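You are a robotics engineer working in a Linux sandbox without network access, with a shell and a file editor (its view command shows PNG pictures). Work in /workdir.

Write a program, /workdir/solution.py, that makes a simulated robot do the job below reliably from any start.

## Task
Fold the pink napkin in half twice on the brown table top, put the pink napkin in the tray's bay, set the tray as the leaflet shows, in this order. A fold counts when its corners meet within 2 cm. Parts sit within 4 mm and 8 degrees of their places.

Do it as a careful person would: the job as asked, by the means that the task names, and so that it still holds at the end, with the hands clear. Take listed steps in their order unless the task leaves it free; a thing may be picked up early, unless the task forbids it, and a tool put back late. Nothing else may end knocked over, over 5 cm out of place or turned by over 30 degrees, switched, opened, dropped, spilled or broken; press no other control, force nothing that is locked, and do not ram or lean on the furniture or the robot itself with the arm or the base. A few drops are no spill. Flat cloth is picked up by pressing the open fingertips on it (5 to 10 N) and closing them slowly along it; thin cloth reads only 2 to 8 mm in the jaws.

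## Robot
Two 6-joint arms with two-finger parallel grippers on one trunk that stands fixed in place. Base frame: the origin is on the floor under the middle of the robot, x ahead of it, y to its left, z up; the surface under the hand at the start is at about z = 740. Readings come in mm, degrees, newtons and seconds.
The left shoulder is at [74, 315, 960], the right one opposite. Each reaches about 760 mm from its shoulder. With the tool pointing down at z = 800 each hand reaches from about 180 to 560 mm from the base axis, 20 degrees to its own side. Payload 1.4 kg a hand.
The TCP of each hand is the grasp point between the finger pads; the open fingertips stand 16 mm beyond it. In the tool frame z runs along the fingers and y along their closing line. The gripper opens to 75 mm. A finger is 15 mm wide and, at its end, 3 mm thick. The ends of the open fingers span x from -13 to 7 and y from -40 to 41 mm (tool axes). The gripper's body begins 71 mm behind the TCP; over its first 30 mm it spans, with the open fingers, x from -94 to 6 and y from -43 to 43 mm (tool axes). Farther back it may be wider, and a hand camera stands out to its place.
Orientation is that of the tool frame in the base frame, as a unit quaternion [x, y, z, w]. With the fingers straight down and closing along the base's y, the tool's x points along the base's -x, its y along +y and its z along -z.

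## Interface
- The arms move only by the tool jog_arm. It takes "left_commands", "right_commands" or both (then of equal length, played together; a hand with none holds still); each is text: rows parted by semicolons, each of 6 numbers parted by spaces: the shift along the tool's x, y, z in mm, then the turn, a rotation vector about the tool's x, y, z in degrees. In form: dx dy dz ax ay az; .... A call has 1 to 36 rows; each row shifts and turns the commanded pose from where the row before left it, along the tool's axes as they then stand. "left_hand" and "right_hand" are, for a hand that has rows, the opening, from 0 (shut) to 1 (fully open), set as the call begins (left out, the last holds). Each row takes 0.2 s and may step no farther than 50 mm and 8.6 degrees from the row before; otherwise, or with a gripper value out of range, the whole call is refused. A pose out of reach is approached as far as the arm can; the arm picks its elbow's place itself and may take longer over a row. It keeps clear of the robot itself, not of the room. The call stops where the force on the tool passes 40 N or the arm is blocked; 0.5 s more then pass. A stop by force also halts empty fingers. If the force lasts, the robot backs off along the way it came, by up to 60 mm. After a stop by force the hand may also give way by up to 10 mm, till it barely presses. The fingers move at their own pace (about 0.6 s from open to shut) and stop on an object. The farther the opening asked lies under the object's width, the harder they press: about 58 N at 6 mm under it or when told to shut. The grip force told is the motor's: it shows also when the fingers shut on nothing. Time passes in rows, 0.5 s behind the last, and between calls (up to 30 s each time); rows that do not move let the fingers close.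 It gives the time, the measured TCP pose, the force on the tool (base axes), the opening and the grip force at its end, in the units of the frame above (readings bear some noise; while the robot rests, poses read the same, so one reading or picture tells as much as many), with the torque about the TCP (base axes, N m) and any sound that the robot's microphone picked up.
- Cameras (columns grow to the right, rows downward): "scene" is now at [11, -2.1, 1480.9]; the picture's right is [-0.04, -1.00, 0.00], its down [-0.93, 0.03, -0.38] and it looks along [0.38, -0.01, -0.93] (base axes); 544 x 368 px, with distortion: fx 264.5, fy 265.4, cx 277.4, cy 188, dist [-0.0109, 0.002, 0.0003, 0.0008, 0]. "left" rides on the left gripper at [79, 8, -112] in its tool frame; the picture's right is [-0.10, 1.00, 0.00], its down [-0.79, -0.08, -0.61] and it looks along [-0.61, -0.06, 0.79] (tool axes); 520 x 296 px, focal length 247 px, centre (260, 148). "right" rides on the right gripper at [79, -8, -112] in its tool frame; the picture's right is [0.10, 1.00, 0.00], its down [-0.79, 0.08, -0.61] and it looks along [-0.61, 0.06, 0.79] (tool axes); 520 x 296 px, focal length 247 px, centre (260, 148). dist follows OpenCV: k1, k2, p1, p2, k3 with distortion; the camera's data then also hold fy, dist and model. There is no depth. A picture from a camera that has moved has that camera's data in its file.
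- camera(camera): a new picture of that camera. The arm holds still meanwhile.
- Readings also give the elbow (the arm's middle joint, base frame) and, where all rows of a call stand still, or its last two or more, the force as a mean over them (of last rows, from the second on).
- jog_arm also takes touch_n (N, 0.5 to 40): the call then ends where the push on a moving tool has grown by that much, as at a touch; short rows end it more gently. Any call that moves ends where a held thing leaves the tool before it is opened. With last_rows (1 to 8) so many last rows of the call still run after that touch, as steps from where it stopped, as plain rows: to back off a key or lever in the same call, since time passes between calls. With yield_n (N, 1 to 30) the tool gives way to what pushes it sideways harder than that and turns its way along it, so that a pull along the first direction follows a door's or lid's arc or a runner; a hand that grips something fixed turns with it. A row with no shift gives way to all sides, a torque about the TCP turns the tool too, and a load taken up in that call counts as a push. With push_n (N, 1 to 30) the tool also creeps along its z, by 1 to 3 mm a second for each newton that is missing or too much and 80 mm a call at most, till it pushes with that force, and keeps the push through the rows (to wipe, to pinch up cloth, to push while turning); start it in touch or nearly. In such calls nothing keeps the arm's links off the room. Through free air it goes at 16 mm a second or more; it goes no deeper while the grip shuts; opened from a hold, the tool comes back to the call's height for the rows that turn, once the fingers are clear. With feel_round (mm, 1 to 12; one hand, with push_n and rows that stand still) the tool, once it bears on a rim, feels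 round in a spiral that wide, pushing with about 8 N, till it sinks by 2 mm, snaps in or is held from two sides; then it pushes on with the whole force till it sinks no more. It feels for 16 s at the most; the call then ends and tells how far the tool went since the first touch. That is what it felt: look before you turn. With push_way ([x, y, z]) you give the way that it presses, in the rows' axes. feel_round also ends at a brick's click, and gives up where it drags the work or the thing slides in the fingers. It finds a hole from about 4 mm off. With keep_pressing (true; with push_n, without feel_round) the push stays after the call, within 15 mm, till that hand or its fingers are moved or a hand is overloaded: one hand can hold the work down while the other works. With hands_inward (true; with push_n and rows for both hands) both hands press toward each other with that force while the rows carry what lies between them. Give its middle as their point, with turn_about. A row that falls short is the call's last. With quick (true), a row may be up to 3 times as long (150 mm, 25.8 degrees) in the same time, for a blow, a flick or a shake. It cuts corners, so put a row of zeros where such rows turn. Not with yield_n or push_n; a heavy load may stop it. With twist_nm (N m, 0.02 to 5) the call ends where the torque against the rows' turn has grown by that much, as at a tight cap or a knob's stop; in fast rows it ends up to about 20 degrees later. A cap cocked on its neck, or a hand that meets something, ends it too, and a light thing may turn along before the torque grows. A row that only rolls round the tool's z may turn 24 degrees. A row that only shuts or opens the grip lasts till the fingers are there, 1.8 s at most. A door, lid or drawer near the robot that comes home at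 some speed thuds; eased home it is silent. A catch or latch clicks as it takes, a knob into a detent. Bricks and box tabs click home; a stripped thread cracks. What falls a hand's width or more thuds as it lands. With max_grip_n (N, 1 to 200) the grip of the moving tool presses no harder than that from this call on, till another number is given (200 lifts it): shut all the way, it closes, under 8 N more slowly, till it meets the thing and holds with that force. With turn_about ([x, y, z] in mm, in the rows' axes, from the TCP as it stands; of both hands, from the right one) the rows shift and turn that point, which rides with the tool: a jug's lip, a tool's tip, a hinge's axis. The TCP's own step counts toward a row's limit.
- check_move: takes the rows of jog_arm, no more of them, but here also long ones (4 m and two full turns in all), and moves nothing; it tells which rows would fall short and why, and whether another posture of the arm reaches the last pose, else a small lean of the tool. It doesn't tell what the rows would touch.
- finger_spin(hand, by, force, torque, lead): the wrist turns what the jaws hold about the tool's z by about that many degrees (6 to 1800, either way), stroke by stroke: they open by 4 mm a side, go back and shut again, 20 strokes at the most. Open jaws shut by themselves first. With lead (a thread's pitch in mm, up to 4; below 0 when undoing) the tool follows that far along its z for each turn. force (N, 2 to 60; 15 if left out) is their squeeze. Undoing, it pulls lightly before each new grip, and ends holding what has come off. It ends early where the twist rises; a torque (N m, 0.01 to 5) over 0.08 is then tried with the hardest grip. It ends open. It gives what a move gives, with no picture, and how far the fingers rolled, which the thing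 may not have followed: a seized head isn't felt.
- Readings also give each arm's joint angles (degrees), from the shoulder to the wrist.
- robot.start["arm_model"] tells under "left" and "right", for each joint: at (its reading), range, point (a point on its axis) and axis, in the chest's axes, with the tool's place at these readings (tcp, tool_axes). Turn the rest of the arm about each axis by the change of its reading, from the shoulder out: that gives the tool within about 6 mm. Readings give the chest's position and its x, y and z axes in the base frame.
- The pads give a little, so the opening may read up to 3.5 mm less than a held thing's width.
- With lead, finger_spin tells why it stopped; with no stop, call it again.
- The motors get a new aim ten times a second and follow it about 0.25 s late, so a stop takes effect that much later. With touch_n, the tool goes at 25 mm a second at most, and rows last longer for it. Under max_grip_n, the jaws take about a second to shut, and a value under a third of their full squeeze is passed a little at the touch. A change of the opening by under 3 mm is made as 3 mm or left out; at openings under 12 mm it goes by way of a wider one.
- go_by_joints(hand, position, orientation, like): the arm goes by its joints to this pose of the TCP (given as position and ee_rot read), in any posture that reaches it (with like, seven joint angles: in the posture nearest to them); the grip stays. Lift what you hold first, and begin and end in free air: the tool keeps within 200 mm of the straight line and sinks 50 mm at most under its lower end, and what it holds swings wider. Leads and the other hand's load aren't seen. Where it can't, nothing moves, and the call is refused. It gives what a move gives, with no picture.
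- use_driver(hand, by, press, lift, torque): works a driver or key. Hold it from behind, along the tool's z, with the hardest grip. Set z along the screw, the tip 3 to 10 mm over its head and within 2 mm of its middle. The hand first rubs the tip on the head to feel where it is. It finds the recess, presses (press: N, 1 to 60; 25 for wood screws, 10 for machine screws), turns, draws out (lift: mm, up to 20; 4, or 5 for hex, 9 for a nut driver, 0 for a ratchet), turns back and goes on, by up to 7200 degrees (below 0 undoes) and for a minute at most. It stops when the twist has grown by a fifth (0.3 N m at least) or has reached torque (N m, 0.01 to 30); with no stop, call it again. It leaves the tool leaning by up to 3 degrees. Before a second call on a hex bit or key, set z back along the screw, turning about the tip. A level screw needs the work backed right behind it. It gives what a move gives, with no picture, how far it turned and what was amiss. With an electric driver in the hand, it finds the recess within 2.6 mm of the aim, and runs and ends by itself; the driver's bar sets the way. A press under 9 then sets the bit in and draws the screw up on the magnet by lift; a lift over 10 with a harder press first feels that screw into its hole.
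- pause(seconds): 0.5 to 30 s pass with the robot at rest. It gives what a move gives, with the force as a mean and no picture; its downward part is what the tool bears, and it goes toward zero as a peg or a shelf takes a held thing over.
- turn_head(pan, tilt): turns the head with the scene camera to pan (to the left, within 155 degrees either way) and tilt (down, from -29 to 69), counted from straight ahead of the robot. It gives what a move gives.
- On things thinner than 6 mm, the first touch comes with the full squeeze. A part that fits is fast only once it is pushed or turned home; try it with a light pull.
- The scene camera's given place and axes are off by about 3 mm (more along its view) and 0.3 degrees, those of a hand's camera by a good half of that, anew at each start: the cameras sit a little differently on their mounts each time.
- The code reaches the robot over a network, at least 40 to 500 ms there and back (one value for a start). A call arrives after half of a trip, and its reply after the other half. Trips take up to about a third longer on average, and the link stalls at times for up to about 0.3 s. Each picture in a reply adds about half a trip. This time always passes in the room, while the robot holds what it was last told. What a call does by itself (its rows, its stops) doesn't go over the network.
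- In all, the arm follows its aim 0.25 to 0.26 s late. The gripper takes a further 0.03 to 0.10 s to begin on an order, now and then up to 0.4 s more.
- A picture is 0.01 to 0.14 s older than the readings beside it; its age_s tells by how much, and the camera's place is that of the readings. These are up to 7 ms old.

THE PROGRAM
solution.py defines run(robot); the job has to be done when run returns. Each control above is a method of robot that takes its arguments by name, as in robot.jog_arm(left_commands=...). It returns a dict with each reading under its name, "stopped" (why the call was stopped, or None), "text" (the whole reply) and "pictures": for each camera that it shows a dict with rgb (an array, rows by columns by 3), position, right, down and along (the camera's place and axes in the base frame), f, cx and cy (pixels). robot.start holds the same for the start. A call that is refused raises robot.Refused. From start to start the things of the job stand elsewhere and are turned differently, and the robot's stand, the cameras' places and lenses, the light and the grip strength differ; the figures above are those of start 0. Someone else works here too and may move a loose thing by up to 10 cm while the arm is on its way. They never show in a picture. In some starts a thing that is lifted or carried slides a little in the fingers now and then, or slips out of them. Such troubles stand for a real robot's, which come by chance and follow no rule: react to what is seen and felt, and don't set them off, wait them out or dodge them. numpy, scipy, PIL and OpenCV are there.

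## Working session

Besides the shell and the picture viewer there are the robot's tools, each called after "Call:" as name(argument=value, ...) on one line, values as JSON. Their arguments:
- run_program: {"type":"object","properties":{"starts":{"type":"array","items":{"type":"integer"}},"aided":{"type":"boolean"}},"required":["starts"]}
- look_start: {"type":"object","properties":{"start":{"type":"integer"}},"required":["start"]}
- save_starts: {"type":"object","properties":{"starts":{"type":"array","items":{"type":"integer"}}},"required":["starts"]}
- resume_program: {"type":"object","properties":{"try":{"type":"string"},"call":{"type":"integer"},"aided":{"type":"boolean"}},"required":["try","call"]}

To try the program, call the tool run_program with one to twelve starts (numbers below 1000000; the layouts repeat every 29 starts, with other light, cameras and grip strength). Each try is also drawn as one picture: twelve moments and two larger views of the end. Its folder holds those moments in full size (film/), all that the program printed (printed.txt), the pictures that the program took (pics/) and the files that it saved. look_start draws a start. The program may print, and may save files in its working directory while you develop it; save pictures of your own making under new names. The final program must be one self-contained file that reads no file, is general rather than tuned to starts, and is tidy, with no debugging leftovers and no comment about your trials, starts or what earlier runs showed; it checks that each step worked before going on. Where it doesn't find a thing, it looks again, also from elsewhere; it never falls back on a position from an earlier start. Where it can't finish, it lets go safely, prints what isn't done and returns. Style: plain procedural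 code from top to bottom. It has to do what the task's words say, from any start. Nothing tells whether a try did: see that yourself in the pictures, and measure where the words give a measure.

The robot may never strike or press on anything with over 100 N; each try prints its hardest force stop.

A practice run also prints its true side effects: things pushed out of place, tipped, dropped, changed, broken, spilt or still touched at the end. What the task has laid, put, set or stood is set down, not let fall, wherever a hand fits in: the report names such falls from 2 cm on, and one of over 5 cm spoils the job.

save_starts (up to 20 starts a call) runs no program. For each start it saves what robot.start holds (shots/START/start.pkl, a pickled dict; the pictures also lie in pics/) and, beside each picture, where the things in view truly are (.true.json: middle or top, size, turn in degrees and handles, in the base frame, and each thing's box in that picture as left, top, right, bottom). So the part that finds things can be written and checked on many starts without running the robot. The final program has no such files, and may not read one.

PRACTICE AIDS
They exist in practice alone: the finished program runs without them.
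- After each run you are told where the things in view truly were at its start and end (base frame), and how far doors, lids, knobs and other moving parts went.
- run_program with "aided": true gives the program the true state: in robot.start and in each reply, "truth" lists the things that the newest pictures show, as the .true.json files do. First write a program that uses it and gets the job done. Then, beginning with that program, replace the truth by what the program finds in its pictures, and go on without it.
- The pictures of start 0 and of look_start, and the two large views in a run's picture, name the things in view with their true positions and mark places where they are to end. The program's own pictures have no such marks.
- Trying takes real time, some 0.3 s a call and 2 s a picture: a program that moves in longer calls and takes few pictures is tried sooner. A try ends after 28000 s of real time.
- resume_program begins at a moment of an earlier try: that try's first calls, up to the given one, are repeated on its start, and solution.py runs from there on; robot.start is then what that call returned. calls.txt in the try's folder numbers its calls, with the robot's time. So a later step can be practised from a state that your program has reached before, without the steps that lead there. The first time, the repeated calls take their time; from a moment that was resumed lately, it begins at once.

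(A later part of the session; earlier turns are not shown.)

```bash
cd /workdir/dev; cat src/30_vision.py src/34_find.py src/36_things.py
```

```text
# ---------------------------------------------------------------- pictures

def camera_pose(view, errors):
    return true_pose(view.camera, view.joints, errors) @ shift(errors[9:]) @ view.mount


def project(view, points, pose=None):
    local = carried(inv(view.pose if pose is None else pose), points.reshape(-1, 3))
    flat = local[:, :2] / np.maximum(local[:, 2:], 1)
    flat = flat * (1 + view.bulge * np.minimum((flat ** 2).sum(1, keepdims=True), 3))
    return (flat * view.focal + view.centre).reshape(points.shape[:-1] + (2,))


def on_plane(view, pixels, height, pose=None):
    """Where the rays of these pixels meet a level plane."""
    pose = view.pose if pose is None else pose
    flat = (pixels - view.centre) / view.focal
    flat = flat / (1 + view.bulge * (flat ** 2).sum(-1, keepdims=True))
    rays = flat @ pose[:3, :2].T + pose[:3, 2]
    return place_of(pose) + rays * (height - pose[2, 3]) / np.minimum(rays[..., 2:], -0.02)


def sample(image, pixels, outside=0.0):
    count = pixels.size // 2
    grid = np.resize(pixels.astype(np.float32), (count // 1000 + 1, 1000, 2))
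    values = cv2.remap(image.astype(np.float32), grid, None, cv2.INTER_LINEAR,
                       borderMode=cv2.BORDER_CONSTANT, borderValue=(outside,) * 4)
    return values.reshape((-1,) + image.shape[2:])[:count].reshape(pixels.shape[:-1] + image.shape[2:])


def covered(view, point_sets, grow=0):
    """The mask of the convex hulls of these point sets."""
    mask = np.zeros(view.rgb.shape[:2], np.uint8)
    for points in point_sets:
        pixels = np.clip(project(view, points), -3000, 3000).round().astype(np.int32)
        cv2.fillConvexPoly(mask, cv2.convexHull(pixels), 1)
    return cv2.dilate(mask, np.ones((2 * grow + 1,) * 2, np.uint8)) > 0


def look(camera):
    """A picture with its camera's true pose and a mask of what the own fingers hide."""
    raw = WORLD.robot.camera(camera=camera)['pictures'][camera]
    pose = shift(raw['position'])
    pose[:3, :3] = np.transpose([raw['right'], raw['down'], raw['along']])
    view = Record(camera=camera, rgb=np.asarray(raw['rgb'], np.float32), pose=pose,
                  focal=np.array([raw['f'], raw.get('fy', raw['f'])]),
                  centre=np.array([raw['cx'], raw['cy']]), bulge=raw.get('dist', [0])[0])
    view.hidden = np.zeros(view.rgb.shape[:2], bool)
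    if camera in ARM:
        arm = ARM[camera]
        view.joints, view.mount = arm.joints, inv(chain(camera, arm.joints)[-1]) @ pose
        view.pose = camera_pose(view, arm.errors)
        fingers = [finger_points(arm.width, side) for side in (1, -1)]
        pieces = [points[abs(points[:, 2] - z) < 7] for points in fingers for z in FINGER[1:, 0] + 6]
        pieces.append(np.array(list(product((-88, 8), (-50, 50), (-62, -90)))))
        view.hidden = covered(view, [carried(tool(camera), points) for points in pieces], 5)
    for hand in set(SIDE) - {camera}:
        points, radii = body_points(hand, tool(hand), ARM[hand].width)
        depths = carried(inv(view.pose), points)[:, 2]
        mask = view.hidden.astype(np.uint8)
        for pixel, radius, depth in zip(project(view, points), radii + 7, depths):
            if depth > 40:
                cv2.circle(mask, tuple(int(v) for v in pixel), int(radius * view.focal[0] / depth), 1, -1)
        view.hidden = mask > 0
    return view


def find_edges(view, image, pixels, normals, reach, blocked=None, rising=None):
    """Along each normal, where the image rises most steeply, and by how much a pixel.

    In an image of several planes any change counts, except at the pixels marked as rising.
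    """
    steps = np.arange(-reach - 0.5, reach + 0.51, 0.25)
    spots = pixels[:, None] + steps[:, None] * normals[:, None]
    values = sample(image, spots)
    slopes = values[:, 4:] - values[:, :-4]
    if image.ndim == 3:
        slopes = np.where(rising[:, None], slopes.sum(-1), norm(slopes, axis=-1))
    best = slopes.argmax(1)
    good = sample(view.hidden if blocked is None else blocked, spots, 1.0).max(1) == 0
    good &= (best > 0) & (best < slopes.shape[1] - 1)
    return pixels + steps[2:-2][best, None] * normals, slopes.max(1) * good


def tints(view, blur=0.8):
    """Log ratios of red to green and of blue to green, and the log brightness."""
    logs = np.log(cv2.GaussianBlur(view.rgb, (0, 0), blur) + 4)
    return np.dstack([logs[..., 0] - logs[..., 1], logs[..., 2] - logs[..., 1], logs.mean(-1)])


# ---------------------------------------------------------------- the napkin's outline

def napkin_mask(view):
    red, blue, _ = np.moveaxis(tints(view), -1, 0)
    pink = (red + blue > 0.11) & (blue > -0.1) & (red > 0.1) & (red < 0.6) & ~view.hidden
    pink = cv2.morphologyEx(pink.astype(np.uint8), cv2.MORPH_OPEN, np.ones((3, 3)))
    count, labels, stats, _ = cv2.connectedComponentsWithStats(pink, connectivity=4)
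    sizes = stats[1:, cv2.CC_STAT_AREA]
    return np.isin(labels, 1 + np.flatnonzero(sizes > max(150, 0.08 * sizes.max(initial=0))))


def napkin_edge(view):
    """Pixels along the napkin's outline, in order."""
    mask = napkin_mask(view)
    contours = cv2.findContours(mask.astype(np.uint8), cv2.RETR_EXTERNAL, cv2.CHAIN_APPROX_NONE)[0]
    if not contours:
        return np.zeros((0, 2))
    pixels = np.vstack(contours)[:, 0].astype(float)
    rise = np.gradient(cv2.GaussianBlur(mask.astype(np.float32), (0, 0), 2))
    inward = unit(sample(np.dstack(rise[::-1]), pixels))
    image = cv2.GaussianBlur(view.rgb[..., 0] + view.rgb[..., 2], (0, 0), 0.7)
    pixels, steep = find_edges(view, image, pixels, inward, 3)
    return pixels[steep > 0.35 * np.percentile(steep, 80) + 3]


# ---------------------------------------------------------------- calibration

def outline_field(outline):
    """A function that gives the signed distance of points from a closed outline."""
    middle = outline.mean(0)[:2]
    mask = np.zeros((1400, 1400), np.uint8)
    cv2.fillPoly(mask, [((outline[:, :2] - middle) * 32 + 700 * 16).round().astype(np.int32)], 1, shift=4)
    field = cv2.distanceTransform(1 - mask, cv2.DIST_L2, 0) - cv2.distanceTransform(mask, cv2.DIST_L2, 0)
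    field = cv2.GaussianBlur(field.astype(float) / 2, (0, 0), 4)
    return lambda points: map_coordinates(
        field, ((points[:, :2] - middle) * 2 + 700).T[::-1], order=1, mode='nearest')


def fit_errors(hand, views, outline):
    """Fit the arm's errors so that its views of the napkin agree with the head camera's.

    The head camera's outline is coarse, so it may swell as a whole and at each of some knots.
    """
    field, middle, knots = outline_field(outline), outline.mean(0), np.arange(0, 360, 12)
    spread = np.r_[np.full(6, 3.0), 6, 6, 4, np.full(3, 1.7), 2.0, np.full(len(knots), 0.8)]

    def misses(guess):
        gaps = []
        for view in views:
            points = on_plane(view, view.edge, TABLE + 1.5, camera_pose(view, guess[:12]))
            swell = guess[12] + np.interp(heading(points - middle), knots, guess[13:], period=360)
            sharpness = 100 * (view.pose[2, 3] - TABLE) / ((points - place_of(view.pose)) ** 2).sum(1)
            gaps.append((field(points) - swell) * sharpness)
        return np.r_[np.concatenate(gaps), 0.4 * guess / spread]

    guess = np.zeros(len(spread))
    for scale in (10, 3, 1, 0.3):
        guess = least_squares(lambda g: soften(misses(g), scale, len(spread)), guess,
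                              x_scale=spread, ftol=1e-3, max_nfev=25).x
    return guess[:12], 3 * np.median(abs(misses(guess)[:-len(spread)]))


def soften(misses, scale, priors=0):
    """Residuals whose squares give a Cauchy loss; the last ones, the priors, stay as they are."""
    soft = np.sign(misses) * scale * np.sqrt(np.log1p((misses / scale) ** 2))
    return np.where(np.arange(len(misses)) < len(misses) - priors, soft, misses)


def peek(hand, target, yaw=0, pitch=5, roll=0, distance=360, room=45, slant=31):
    """A picture from about this side that has the target at a slant to the fingers."""
    tries = np.array(list(product((0, -20, 20, -45, 45), (0, 10, 20, 30, 45, -10), (0, 50, 100, 160, -40))))
    back = CAMERA + (distance + tries[:, 2:]) * turn(Y, -slant)[:3, 2]
    poses = tool_pose(target, bearing(hand, target) + yaw + tries[:, 0], pitch + tries[:, 1], roll) @ shift(-back)
    cost = abs(tries) @ [1, 1, 0.2]
    usable = (clearance(hand, poses) > room) & (leeway(hand, poses) > 7)
    for pose in poses[usable][cost[usable].argsort()][:3]:
        if travel(hand, pose, rooms=(room, 0.7 * room), **{hand + '_hand': 1.0}):
            return look(hand)
    return None


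def calibrate(hand, outline):
    """Find the arm's errors from pictures of the flat napkin."""
    middle, views = (outline.max(0) + outline.min(0)) / 2, []
    for side in ((0, 5, 0), (45, 25, 0), (0, 35, 0), (-45, 25, 0), (0, 15, -60), (0, -15, 0), (0, 15, 60)):
        view = peek(hand, middle, *side)
        if view:
            view.edge = napkin_edge(view)[::3]
            views += [view] * (len(view.edge) > 40)
    if len(views) < 4:
        return False
    ARM[hand].errors, miss = fit_errors(hand, views, outline)
    dbg('cal', hand, len(views), ARM[hand].errors, 'miss %.2f' % miss)  # DEV
    return miss < 1.5


# ---------------------------------------------------------------- table, leaflet and tray

def cells(low, high, size):
    """The middles of a grid on the table, indexed by x and y."""
    x, y = np.meshgrid(*(np.arange(a, b + 0.01, size) for a, b in zip(low, high)), indexing='ij')
    return np.dstack([x, y, np.full_like(x, TABLE)])


def match_shape(view, image, height, shape, yaws):
    """The level pose at which the image is highest within a shape and lowest around it."""
    grid, patch = cells((100, -750), (1060, 750), 4), cells((-280, -280), (280, 280), 4)
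    photo = sample(image, project(view, grid + height * UP), float(np.median(image)))
    found = []
    for yaw in yaws:
        inside, outside = shape(*np.moveaxis(carried(turn(Z, -yaw), patch)[..., :2], -1, 0))
        score = cv2.filter2D(photo, -1, inside / inside.sum() - outside / outside.sum())
        score = score[40:-40, 40:-100]
        found.append((score.max(), yaw, grid[40:-40, 40:-100].reshape(-1, 3)[score.argmax()]))
    score, yaw, point = max(found, key=lambda entry: entry[0])
    return shift(point) @ turn(Z, yaw), score


def leaflet_shape(x, y):
    """The white foot of the leaflet, whose frame lies in the middle of its front edge."""
    inside = (x > 0) & (x < 70) & (abs(y) < 205) & ((x < 20) | (abs(y) > 170))
    return inside, ((x < 0) & (x > -20) & (abs(y) < 210)) | ((x > 0) & (x < 70) & (abs(abs(y) - 255) < 25))


def tray_shape(x, y):
    beyond = np.maximum(abs(x) - TRAY_HALF[0], abs(y) - TRAY_HALF[1])
    hole = np.any([np.hypot(x - HOLE_X, y - at) < radius for at, radius in HOLES.values()], 0)
    return (beyond < 0) & ((beyond > -30) | (x > RAIL_FRONT)) & ~hole, ((beyond > 8) & (beyond < 32)) | hole


def rail_edges():
    """Points on the edges of the rail's top in the tray's frame, and the way into the wood."""
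    around, across, along = level(np.arange(0, 360, 7.5)), np.linspace(-125, 125, 50), np.linspace(70, 135, 16)
    edges = [([HOLE_X, at, 0] + radius * around, around) for at, radius in HOLES.values()]
    edges += [(np.c_[0 * across + x, across, 0 * across], [way, 0, 0])
              for x, way in ((RAIL_FRONT, 1), (TRAY_HALF[0], -1))]
    edges += [(np.c_[along, 0 * along + side * TRAY_HALF[1], 0 * along], [0, -side, 0]) for side in (1, -1)]
    return (np.vstack([points for points, _ in edges]) + RAIL_TOP * UP,
            np.vstack([np.broadcast_to(way, points.shape) for points, way in edges]))


def picture_normals(view, points, ways, tangents):
    """Unit vectors in the picture across an edge, toward the side that ways points to."""
    pixels = project(view, points)
    across = unit(project(view, points + 0.3 * tangents) - pixels)[..., ::-1] * [1, -1]
    return across * np.sign((across * (project(view, points + 0.3 * ways) - pixels)).sum(-1, keepdims=True))


def fit_tray(view, pose, blocked=None):
    """Refine the tray's pose by the edges of its rail. Also gives how many edge points agree."""
    points, ways = rail_edges()
    image = cv2.GaussianBlur(100 * np.log(view.rgb[..., :2].mean(-1) + 10), (0, 0), 0.7)
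    spread, change = np.array([8, 8, 3, 0.7, 0.7, 3]), np.zeros(6)
    pivot = shift([HOLE_X, 0, RAIL_TOP])
    scale = view.focal[0] / norm(place_of(pose @ pivot) - place_of(view.pose))

    def moved(step):
        return pose @ pivot @ step_pose(step) @ inv(pivot)

    for reach in np.maximum(np.array([10, 7, 4, 2.5, 1.5]) * scale, 1.5):
        now = moved(change)
        spots, inward = carried(now, points), ways @ now[:3, :3].T
        normals = picture_normals(view, spots, inward, np.cross(inward, UP))
        found, steep = find_edges(view, image, project(view, spots), normals, reach, blocked)
        good = steep > 2.5

        def misses(step):
            return ((project(view, carried(moved(step), points)) - found) * normals).sum(1)[good]

        change = least_squares(lambda step: soften(np.r_[misses(step), step / spread], reach / 5, 6), change).x
    return moved(change), int((abs(misses(change)) < 0.6).sum())


def levelled(pose):
    return shift([*place_of(pose)[:2], TABLE]) @ turn(Z, heading(pose[:3, 0]))


def find_fittings(view):
    """Table, leaflet and tray in a picture of the head camera."""
    red, blue, bright = np.moveaxis(tints(view), -1, 0)
    grid = cells((150, -400), (450, 400), 4)
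    warmth = np.median(np.minimum(sample(red, project(view, grid)), 0.25), 1)
    WORLD.table_front = grid[2 + (warmth[4:] - warmth[:-4]).argmax(), 0, 0]
    WORLD.leaflet, white = match_shape(view, bright - 2 * abs(red), 0, leaflet_shape, range(-24, 25, 3))
    yellow = np.maximum(red / 2 - blue, np.median((red / 2 - blue)[80:180, 140:400]))
    tray, oak = match_shape(view, yellow + 0.1 * bright, 24, tray_shape, range(-24, 25, 3))
    tray, agree = fit_tray(view, tray)
    WORLD.tray = levelled(tray)
    dbg('fittings', WORLD.table_front, 'leaf', pose_step(WORLD.leaflet)[[0, 1, 5]], '%.2f' % white, 'tray', pose_step(WORLD.tray)[[0, 1, 5]], '%.2f' % oak, agree)  # DEV
    return agree > 100

def find_hole(view, centre, radius):
    """Where the rim of a dark hole lies on the level of this point, and how much of it shows."""
    bright, around = cv2.GaussianBlur(view.rgb.mean(-1), (0, 0), 0.8), level(np.arange(0, 360, 3))

    def across_rim(image, centres, band):
        rings = radius + band * np.array([-1, 1])[:, None, None, None]
        return sample(image, project(view, centres[:, None] + rings * around), 1.0)

    centres = centre + cells((-14, -14), (14, 14), 1).reshape(-1, 3) - TABLE * UP
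    inside, outside = np.log(across_rim(bright, centres, 1.3) + 10)
    rise = np.clip(outside - inside, -0.4, 0.4) * (across_rim(view.hidden, centres, 1.3).max(0) == 0)
    best = rise.sum(1).argmax()
    shown = rise[best] > 0.2
    centres = centres[best] + cells((-1.5, -1.5), (1.5, 1.5), 0.1).reshape(-1, 3) - TABLE * UP
    inside, outside = across_rim(bright, centres, 0.6)
    return centres[(outside - inside)[:, shown].sum(1).argmax()], shown.mean()




# ---------------------------------------------------------------- the round things' outlines

# Circles that show on a thing, besides its foot, as (height, radius). The first is its mouth.
RINGS = {'flute': [(118, 19.3)], 'sleeve': [(44, 27.5)], 'vase': [(84, 6.3)],
         'bottle': [(184, 13.4), (130, 15.6)], 'rose': [(108, 16.5)], 'block': []}


def in_sight(view, points, but=None):
    """Whether nothing that stands on the table hides these points."""
    rays = points[:, None] + np.geomspace(3, 330, 26)[:, None] * unit(place_of(view.pose) - points)[:, None]
    gaps = [gap_to_thing(thing, rays) - 1 for thing in WORLD.things if thing is not but]
    behind = norm(rays - points[:, None], axis=-1) > norm(place_of(view.pose) - points, axis=-1)[:, None]
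    return ((np.min(gaps + [gap_to_fittings(rays) + 1], 0) > 0) | behind).all(1)


def outline(view, kind, pose):
    """Points of a thing's contour in its own frame, the ways along it and out of it, and its mouth."""
    eye = place_of(inv(pose) @ view.pose)
    z = np.arange(3, height_of(kind) - 1, 2.5)[:, None]
    radius, slope = radius_at(kind, z), (radius_at(kind, z + 2) - radius_at(kind, z - 2)) / 4
    cosine = (radius - slope * (z - eye[2]))[:, 0] / norm(eye[:2])
    parts = []
    for side in (1, -1):
        out = level(heading(eye) + side * np.degrees(np.arccos(np.clip(cosine, -1, 1))))
        parts.append(np.c_[radius * out + z * UP, slope * out + UP, out, 0 * z][abs(cosine) < 0.95])
    for index, (height, radius) in enumerate(RINGS[kind] + PROFILE[kind][:1]):
        out = level(np.linspace(0, 360, int(2.5 * radius + 12), endpoint=False))
        mouth = index == 0 and kind in ('flute', 'sleeve', 'vase')
        parts.append(np.c_[radius * out + height * UP, np.cross(UP, out), out, np.full(len(out), mouth)])
    parts = np.vstack(parts)
    rays = parts[:, None, :3] + np.geomspace(2, 150, 16)[:, None] * unit(eye - parts[:, :3])[:, None]
    parts = parts[(gap_to_thing(Record(kind=kind, pose=np.eye(4)), rays) > -0.3).all(1)]
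    return parts[:, :3], parts[:, 3:6], parts[:, 6:9], parts[:, 9] > 0


def colour_planes(view, blur):
    """The picture as planes in which a change of hue counts more than one of brightness."""
    logs = 100 * np.log(cv2.GaussianBlur(view.rgb, (0, 0), blur) + 15)
    return logs - 0.6 * logs.mean(-1, keepdims=True)


def edge_field(view, blur):
    """For each pixel, the doubled direction across its edge, as long as the edge is clear."""
    down, right = np.gradient(colour_planes(view, blur) * blur ** 0.8, axis=(0, 1))
    xx, yy, xy = ((a * b).sum(-1) for a, b in ((right, right), (down, down), (right, down)))
    return np.dstack([xx - yy, 2 * xy]) / (xx + yy + 9)[..., None] * ~view.hidden[..., None]


def seen_outline(view, thing, pose):
    points, along, out, mouth = outline(view, thing.kind, pose)
    spots = carried(pose, points)
    seen = in_sight(view, spots, thing)
    normals = picture_normals(view, spots, out @ pose[:3, :3].T, along @ pose[:3, :3].T)
    return points[seen], normals[seen], mouth[seen]


def edge_scores(view, thing, pose, candidates, blur):
    """How well the picture's edges follow the outline at each of some poses that lie near one pose."""
    points, normals, mouth = seen_outline(view, thing, pose)
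    if len(points) < 10:
        return np.zeros(len(candidates))
    doubled = np.c_[normals[:, 0] ** 2 - normals[:, 1] ** 2, 2 * normals.prod(1)]
    pixels = project(view, carried(candidates, points))
    scores = (sample(edge_field(view, blur), pixels) * doubled).sum(-1)
    if thing.kind != 'flute':
        own = np.max([likeness(view, colour) for colour, _, _ in BANDS[thing.kind]], 0) * ~view.hidden
        scores += (sample(own, pixels - 2 * normals) - sample(own, pixels + 2 * normals)) * ~mouth
    return scores @ (1.0 + mouth) / (len(points) + mouth.sum())


def nudged(pose, pivot, steps):
    """A pose turned and shifted in the frame of a pivot."""
    return pivot @ step_pose(steps) @ inv(pivot) @ pose


def fit_thing(views, thing, pose, spread, pivot):
    """The pose near this one at which a thing's outline lies on the edges of all pictures.

    spread tells how far it may be off along and about the pivot's axes. Also gives the share of
    the outline in sight that does lie on edges, which is nan where too little is in sight.
    """
    spread, change, rng = np.asarray(spread, float), np.zeros(6), np.random.default_rng(0)
    scales = [view.focal[0] / norm(place_of(pivot - view.pose)) for view in views]
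    for share in (1, 0.4, 0.15):
        steps = change + share * spread * rng.normal(0, 1, (1500, 6)) * (np.arange(1500) > 0)[:, None]
        score = np.mean([edge_scores(view, thing, nudged(pose, pivot, change), nudged(pose, pivot, steps),
                                     np.clip(0.22 * share * spread[:3].max() * scale, 0.8, 3.5))
                         for view, scale in zip(views, scales)], 0)
        change = steps[(score - 0.006 * ((steps / spread) ** 2).sum(1)).argmax()]
    for reach in (2.0, 1.2, 0.8):
        now, marks = nudged(pose, pivot, change), []
        for view, scale in zip(views, scales):
            points, normals, mouth = seen_outline(view, thing, now)
            if len(points):
                pixels, image = project(view, carried(now, points)), colour_planes(view, 0.7)
                found, steep = find_edges(view, image, pixels, normals, max(reach * scale, 1.5), rising=mouth)
                free = sample(view.hidden, pixels[None], 1.0)[0] == 0
                marks.append((view, points[free], normals[free], found[free], np.minimum(steep / 6, 1)[free]))

        def misses(step):
            return np.concatenate([[]] + [
                ((project(view, carried(nudged(pose, pivot, step), points)) - found) * normals).sum(1) * weight
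                for view, points, normals, found, weight in marks])

        change = least_squares(lambda step: soften(np.r_[misses(step), 1.5 * step / spread], 0.6, 6), change).x
    weights = np.concatenate([[]] + [mark[-1] for mark in marks])
    agree = ((abs(misses(change)) < 0.9 * weights) & (weights > 0.35)).sum()
    return nudged(pose, pivot, change), agree / len(weights) if len(weights) > 25 else np.nan
```

```bash
cd /workdir/dev; cat src/38_survey.py; cat devwrap.py x30.py x33.py
```

```text
# ---------------------------------------------------------------- finding the things

# Coloured bands of the things: the tints against the table's, and from what height to what height.
BANDS = {'bottle': [((-0.44, -0.04, -0.38), 50, 122), ((0.11, -0.3, 0.0), 138, 182)],
         'sleeve': [((0.33, -0.04, -0.3), 30, 44)],
         'vase': [((-0.29, 0.22, 0.15), 12, 78)],
         'block': [((0.04, -0.18, 0.25), 25, 43)],
         'flute': [((-0.21, 0.16, -0.55), 118, 118)],
         'rose': [((0.55, 0.2, -0.15), 106, 110), ((-0.3, -0.03, -0.15), 4, 90)]}
KINDS = ('bottle', 'sleeve', 'vase', 'block', 'flute', 'flute', 'rose')


def table_cells(size):
    x, y = place_of(WORLD.tray)[:2]
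    return cells((x - 165, y - 200), (x + 520, y + 940), size).reshape(-1, 3)


def likeness(view, colour):
    """How much each pixel has this colour, from 0 for the table's own colour to 1."""
    if not hasattr(view, 'tints'):
        spots = table_cells(12)
        pixels = project(view, spots[gap_to_fittings(spots + 5 * UP) > 10])[None]
        bare = sample(view.hidden | napkin_mask(view), pixels, 1.0)[0] == 0
        view.tints = tints(view)
        if bare.sum() > 12:
            WORLD.wood[view.camera] = np.median(sample(view.tints, pixels)[0][bare], 0)
        view.tints -= WORLD.wood.get(view.camera, WORLD.wood['scene'])
    weights = np.array([1, 1, 0.3])
    return np.clip(1.2 - 1.3 * norm((view.tints - colour) * weights, axis=-1) / norm(colour * weights), 0, 1)


def colour_scores(views, kind, poses):
    """How well the pictures show a thing's colours at each pose, and other colours beside it."""
    axes, total = poses[:, None, :3, 2], 0
    for colour, low, high in BANDS[kind]:
        z = np.linspace(low, high, int((high - low) / 16) + 1 + (high > low))[:, None]
        middles, radius, found, seen = place_of(poses)[:, None] + z * axes, radius_at(kind, z), 0, 0
        for view in views:
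            side = unit(np.cross(axes, place_of(view.pose) - middles))
            ways = np.array([0 * side, side, -side, np.cross(side, axes), np.cross(axes, side)])
            inside = project(view, middles + 0.55 * radius * ways)
            beside = project(view, middles + (radius + 7) * ways[1:3])
            image = likeness(view, colour) * ~view.hidden
            weight = 1 - sample(view.hidden, inside, 1.0).mean(0)
            found += (sample(image, inside).mean(0) - 0.8 * weight * sample(image, beside).mean(0)).mean(1)
            seen += weight.mean(1)
        total += found / (seen + 0.3)
    return total / len(BANDS[kind])


def lying_pose(kind, point, yaw, along=0.5):
    """A thing on its side with its top toward a heading and this share of its length over a point."""
    slope = 7.0 if kind == 'rose' else 0.0
    rest = 9.5 if kind == 'rose' else max(radius for _, radius in PROFILE[kind])
    middle = point + (0.5 - along) * height_of(kind) * level(yaw) + rest * UP
    return shift(middle) @ turn(Z, yaw) @ turn(Y, 90 - slope) @ shift([0, 0, -height_of(kind) / 2])


def lying_candidates(views, kind, spots):
    """Poses on the side that have the first coloured band where that colour shows most."""
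    colour, low, high = BANDS[kind][0]
    along = (low + high) / 2 / height_of(kind)
    lifted = spots + radius_at(kind, (low + high) / 2) * UP
    shown = sum(sample(likeness(view, colour) * ~view.hidden, project(view, lifted)) for view in views)
    spots = spots[np.argsort(-shown)[:250]]
    return np.concatenate([lying_pose(kind, spots, yaw, along) for yaw in np.arange(0.0, 360, 6)])


def surface_points(thing, grow=0):
    heights = np.linspace(0, height_of(thing.kind), int(height_of(thing.kind) / 12) + 2)[:, None, None]
    return carried(thing.pose, (radius_at(thing.kind, heights) + grow) * level(np.arange(0, 360, 30)) + heights * UP)


def hide(view, things):
    """The view with these things masked."""
    slices = [rings[k:k + 2].reshape(-1, 3) for rings in map(surface_points, things) for k in range(len(rings) - 1)]
    return Record(**{**vars(view), 'hidden': view.hidden | covered(view, slices, 1)})


def middle_of(thing):
    return place_of(thing.pose @ shift([0, 0, height_of(thing.kind) / 2]))


def upright(thing):
    return thing.pose[2, 2] > 0.9


def refit(views, thing, off=7):
    """Fit a thing that rests on the table. Gives how well its outline agrees."""
    spread = [off, off, 2, 0.5, 0.5, 0.5 if upright(thing) else 5]
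    pose, agree = fit_thing(views, thing, thing.pose, spread, shift(middle_of(thing)))
    if agree > 0.3:
        thing.pose = pose
    return agree


def search(views, kind, spots):
    """The thing that the pictures show best, standing or else lying."""
    found = []
    for lying in (True,) if kind == 'rose' else (False,):
        poses = lying_candidates(views, kind, spots) if lying else shift(spots)
        scores = colour_scores(views, kind, poses)
        thing = Record(kind=kind, pose=poses[scores.argmax()], score=scores.max(), seat=None, agree=0)
        if kind != 'block':
            thing.agree = np.nan_to_num(refit(views, thing))
        found.append(thing)
    return max(found, key=lambda thing: thing.score + thing.agree)


def find_things(views):
    """Find all that is not yet in the tray, the clearest things first. Gives whether all were seen."""
    WORLD.things = [thing for thing in WORLD.things if thing.seat is not None]
    kinds, views = list(KINDS), [hide(view, WORLD.things) for view in views]
    for thing in WORLD.things:
        kinds.remove(thing.kind)
    for kind in kinds:
        spots = table_cells(4)
        gaps = [gap_to_fittings(spots + 10 * UP)] + [gap_to_thing(thing, spots + 10 * UP) for thing in WORLD.things]
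        thing = search(views, kind, spots[np.min(gaps, 0) > -8 * (kind == 'rose') + 4])
        if thing.score > (0.2 if kind == 'rose' else 0.4):
            WORLD.things.append(thing)
            views = [hide(view, [thing]) for view in views]
    return len(WORLD.things) == len(KINDS)


def showing(view, thing):
    """How well a picture shows a thing at or just beside its place."""
    return colour_scores([view], thing.kind, shift(cells((-8, -8), (8, 8), 4).reshape(-1, 3) - TABLE * UP) @ thing.pose).max()


def move_tray(pose):
    WORLD.tray = pose
    for thing in WORLD.things:
        if thing.seat is not None:
            thing.pose = pose @ thing.seat


def survey(anew=False):
    """Look whether all stands where it was, and if not, find it from several sides."""
    for hand in SIDE:
        park(hand)
    scene = look('scene')
    tray, agree = fit_tray(scene, WORLD.tray, hide(scene, WORLD.things).hidden)
    if agree > 70:
        move_tray(levelled(tray))
    else:
        find_fittings(scene)
        move_tray(WORLD.tray)
    loose = [thing for thing in WORLD.things if thing.seat is None]
    dbg('survey', agree, *['%s %.2f/%.2f' % (t.kind[:2], showing(scene, t), getattr(t, 'shown', 0)) for t in loose if showing(scene, t) < getattr(t, 'shown', 0) - 0.1])  # DEV
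    if anew or len(WORLD.things) < len(KINDS) or any(showing(scene, thing) < 0.5 * thing.shown - 0.05 for thing in loose):
        find_things([scene])
        views = [scene]
        for sides in (((-60, 680, 0, -10), (190, 660, 0, 0), (20, 330, 0, 0)), ((60, 640, 50, 20), (60, 560, -50, 20))):
            for x, y, yaw, pitch in sides:
                view = peek('left', place_of(WORLD.tray) + [x, y, 30], yaw, pitch, distance=400, slant=24)
                views += [view] * (view is not None)
            if find_things(views):
                break
        park('left')
        tell_things()  # DEV
    for thing in WORLD.things:
        thing.shown = showing(scene, thing)

# ================= DEV
import pickle, time, copy, traceback
np.set_printoptions(precision=1,suppress=True,linewidth=170)
LOG=[];TRUTH={};LASTT=[]
class Proxy:
    def __init__(s,r):
        s.r=r;s.start=r.start;s.Refused=r.Refused;s.n=0;s.note('start',{},dict(r.start))
    def note(s,name,kw,r):
        r={k:v for k,v in r.items()}
        if 'clock' in r: s.last=r
        if r.get('truth'): LASTT[:]=r['truth']
        for t in r.get('truth') or []:
            k=t['name'].split()[-1];c=t.get('centre',t.get('top'))
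            if k=='flute':
                ks=[q for q in ('flute','flute2') if q in TRUTH]
                d=[norm(np.subtract(TRUTH[q]['centre'],c)) for q in ks]
                k=ks[int(np.argmin(d))] if d and (min(d)<60 or len(d)==2) else ('flute2' if d else 'flute')
            TRUTH[k]=t
        LOG.append((name,kw,r,copy.deepcopy(ARM)))
    def __getattr__(s,name):
        def f(**kw):
            s.n+=1
            try: r=getattr(s.r,name)(**kw)
            except s.Refused as e:
                s.n-=1;LOG.append((name,kw,{'refused':str(e)},None));dbg('REFUSED',name,str(e)[:150]);raise
            s.note(name,kw,r)
            if r.get('stopped'): dbg('STOPPED',r['stopped'],{k:v for k,v in kw.items() if 'comm' not in k})
            return r
        return f
DBG=[]
def dbg(*a):
    DBG.append('#%d t%.0f '%(WORLD.robot.n,WORLD.robot.last['clock'])+' '.join(('%.1f'%x if isinstance(x,float) else str(x)) for x in a))
def checkpoint(tag):
    w={k:v for k,v in vars(WORLD).items() if k!='robot'}
    pickle.dump((WORLD.robot.n,ARM,w,TRUTH),open('ck_%s.pkl'%tag,'wb'));dbg('CHECKPOINT',tag)
def truth_world():
    WORLD.things=[]
    for k,t in TRUTH.items():
        kind=k.rstrip('2');c=np.array(t.get('centre',t.get('top')))
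        if kind in PROFILE:
            WORLD.things.append(Record(kind=kind,pose=shift(c)@turn(Z,t['yaw'])@turn(Y,t['tilt'])@shift([0,0,-height_of(kind)/2])))
        if kind=='tray': WORLD.tray=shift([*c[:2],TABLE])@turn(Z,t['yaw']+90)
        if kind=='leaflet': WORLD.leaflet=shift([*c[:2],TABLE])@turn(Z,t['yaw']+90)@shift([-96,0,0])
_run=globals().get('run')
def run(robot):
    WORLD.robot=Proxy(robot)
    try: (globals().get('body') or _run)(WORLD.robot)
    except Exception: dbg('EXC',*[l.strip()[:110] for l in traceback.format_exc().split('\n') if l.strip() and not set(l.strip())<=set('~^')][-3:])
    finally:
        pickle.dump(LOG,open('log.pkl','wb'));open('dbg.txt','w').write('\n'.join(DBG)+'\n')
LAYOUT={(603,378):0,(278,215):1,(583,229):2,(562,297):3,(503,307):4,(424,164):5,(528,261):6,(493,328):7,(749,272):8,(621,155):9,(356,279):10,(326,409):11,(502,239):12,(342,347):13,(661,153):14,(300,249):15,(758,259):16,(437,183):17,(525,255):18,(363,192):19,(657,259):20,(432,391):21,(733,363):22,(296,235):23,(618,318):24,(591,390):25,(444,197):26,(335,436):27,(672,304):28}
def layout():
    c=TRUTH['bottle']['centre'][:2];return LAYOUT[min(LAYOUT,key=lambda k:norm(np.subtract(k,c)))]
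def nap(tag=''):
    t=TRUTH['napkin'];c=np.array(t['own_corners']);dbg(tag,'NAP',c.astype(int).tolist(),'top',t['top_z'],'open',t['lies_open']);return c
def prologue(robot):
    start_arms(robot.start)
    rise_from_start()
    take_readings(robot.turn_head(pan=0,tilt=60))
    v=look('scene');find_fittings(v);find_things([v])
    WORLD.table_front=WORLD.tray[0,3]-180
    outline=on_plane(v,napkin_edge(v),TABLE+1.5)
    calibrate('left',outline)
    for t in WORLD.things: t.shown=0
    survey(True)
    calibrate('right',outline)
    park('right')
    checkpoint('cal')
def restore():
    import base64
    st=WORLD.robot.start;cks=[pickle.loads(base64.b64decode(c)) for c in CK]
    n,arm,w,t=min(cks,key=lambda c:sum(norm(place_of(chain(h,c[1][h].joints)[-1])-st[h+'_position']) for h in SIDE) if 'left_position' in st else 0)
    for a in arm.values():
        if not hasattr(a,'push'): a.push=np.zeros(3)
    ARM.update(arm);vars(WORLD).update(w);TRUTH.update(t);WORLD.robot.n=n
def gaps(tag=''):
    T=nap(tag);d=norm(T[:,None,:2]-T[None,:,:2],axis=-1);dbg('GAPS',d[np.triu_indices(4,1)].round())
def C(): return np.array(TRUTH['napkin']['own_corners'])
def r4(tag):
    c=C();r=c-c[0];d=norm(c[:,None]-c[None],axis=-1)
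    s=('c3',r[3].astype(int),'c1',r[1].astype(int),'c2-c1',(c[2]-c[1]).astype(int)) if d.max()>100 else ('x',r[:,0].astype(int),'y',r[:,1].astype(int),'z',r[:,2].astype(int),'MAX',d.max())
    dbg(tag,'c0',c[0].astype(int),*s,'top',TRUTH['napkin']['top_z']-740,[ARM[h].width for h in SIDE])

def true_c(kind,near):
    c=[t for t in LASTT if t['name'].split()[-1]==kind]
    return min(c,key=lambda t:norm(np.subtract(t['centre'],near))) if c else None
def tell(tag,hand,thing,ref=None):
    arm=ARM[hand];est=tool(hand)@arm.load.pose if arm.load else thing.pose
    if tag=='gripped': return dbg(tag,arm.width,'of',ref)
    mid=place_of(est@shift([0,0,height_of(thing.kind)/2]));t=true_c(thing.kind,mid)
    if t is None: return dbg(tag)
    c=np.array(t['centre'])
    if ref is None: return dbg(tag,'true-est',(c-mid).round().astype(int),'tilt',t['tilt'])
    T=TRUTH['tray'];h=place_of(shift([*T['centre'][:2],TABLE])@turn(Z,T['yaw']+90)@shift([HOLE_X,HOLES[ref.hole][0],8+(ref.rest if tag[:4] in('home','free') else ref.rim)]))
    dbg(tag,'TRUE',(c-h-height_of(thing.kind)/2*UP).round().astype(int),'tilt',t['tilt'])
def tell_things():
    o=[]
    for t in WORLD.things:
        if t.seat is None:
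            c=middle_of(t);d=min([norm((np.array(u['centre'])-c)[:2]) for k,u in TRUTH.items() if k.rstrip('2')==t.kind],default=-1)
            o.append('%s%s %d/%d %s'%(t.kind[:2],'' if upright(t) else '_',100*t.score,100*t.agree,('%d'%d if d<9 else '!!%d'%d)))
    dbg(len(WORLD.things),' | '.join(o))
def show_plan(hand,thing,p):
    dbg('plan',hand,thing.kind,*(() if p is None else ('h%d p%d w%d'%(p.grip[2,3],round(np.degrees(np.arccos(-p.grip[2,2]))),p.width),place_of(p.take)[:2].astype(int),int(heading(p.take[:3,1])-90),'to',place_of(p.put)[:2].astype(int),int(heading(p.put[:3,1])-90),np.array(p.rooms).astype(int))))
def true_hole(step):
    T=TRUTH['tray'];return place_of(shift([*T['centre'][:2],TABLE])@turn(Z,T['yaw']+90)@shift([HOLE_X,HOLES[step.hole][0],8+step.rim]))
def true_rel(step):
    est=load_pose();h=height_of(step.kind)/2
    t=true_c(step.kind,place_of(est)+h*UP)
    if t is None: return np.full(3,99.),-1
    return np.array(t['centre'])-h*est[:3,2]-true_hole(step),t['tilt']
def I(v): return ','.join('%d'%round(x) for x in v)
def tell_aim(step,mouth,ahead):
    if 'truth' not in WORLD.robot.start: return
    rel,tilt=true_rel(step);dbg('AIM err',I(foot()-mouth-step.beyond*ahead-rel),'t%d'%tilt)
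def tell_depth(tag,step,mouth,aim=None):
    o='%s %d'%(tag,mouth[2]-foot()[2])
    if aim is not None: o+='[%s]'%I((foot()-place_of(aim))[:2])
    if 'truth' in WORLD.robot.start and LOOKS:
        look('right');rel,tilt=true_rel(step);o+='(%s t%d)'%(I(rel),tilt)
    dbg('D',o)
LOOKS=True
def body(robot):
    if START<0: prologue(robot)
    else: restore()
    for i,step in enumerate(STEPS):
        if i<START: continue
        try: persist(set_part,step)
        except Mishap: dbg('FAILED',step.kind);free_hands()
        checkpoint('p%d'%(i+1))
    park('right');park('left');look('scene')
_release=release;_insert=insert;CY=[0]
def release(step):
    if CY[0]==2: _release(step)
def insert(step,spin):
    global DIP
    rng=np.random.default_rng(int(WORLD.tray[0,3]*10))
    for CY[0] in range(0 if step.kind not in('rose','bottle') else 1,3):
        DIP=(1.6,2.6,1.6)[CY[0]];dbg('CYCLE',step.kind,DIP)
        _insert(step,spin)
        if CY[0]<2:
            move_load(line(load_pose(),raised(load_pose(),step.rim+22),5));move_tray(shift([*rng.normal(0,2,2),0])@WORLD.tray)
SQUEEZE=60
def body(robot):
    prologue(robot)
    for i in PARTS[layout()]:
        try: set_part(STEPS[i])
        except Mishap as m: dbg('FAILED',STEPS[i].kind,m);free_hands()
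        checkpoint('p%d'%(i+1))
```

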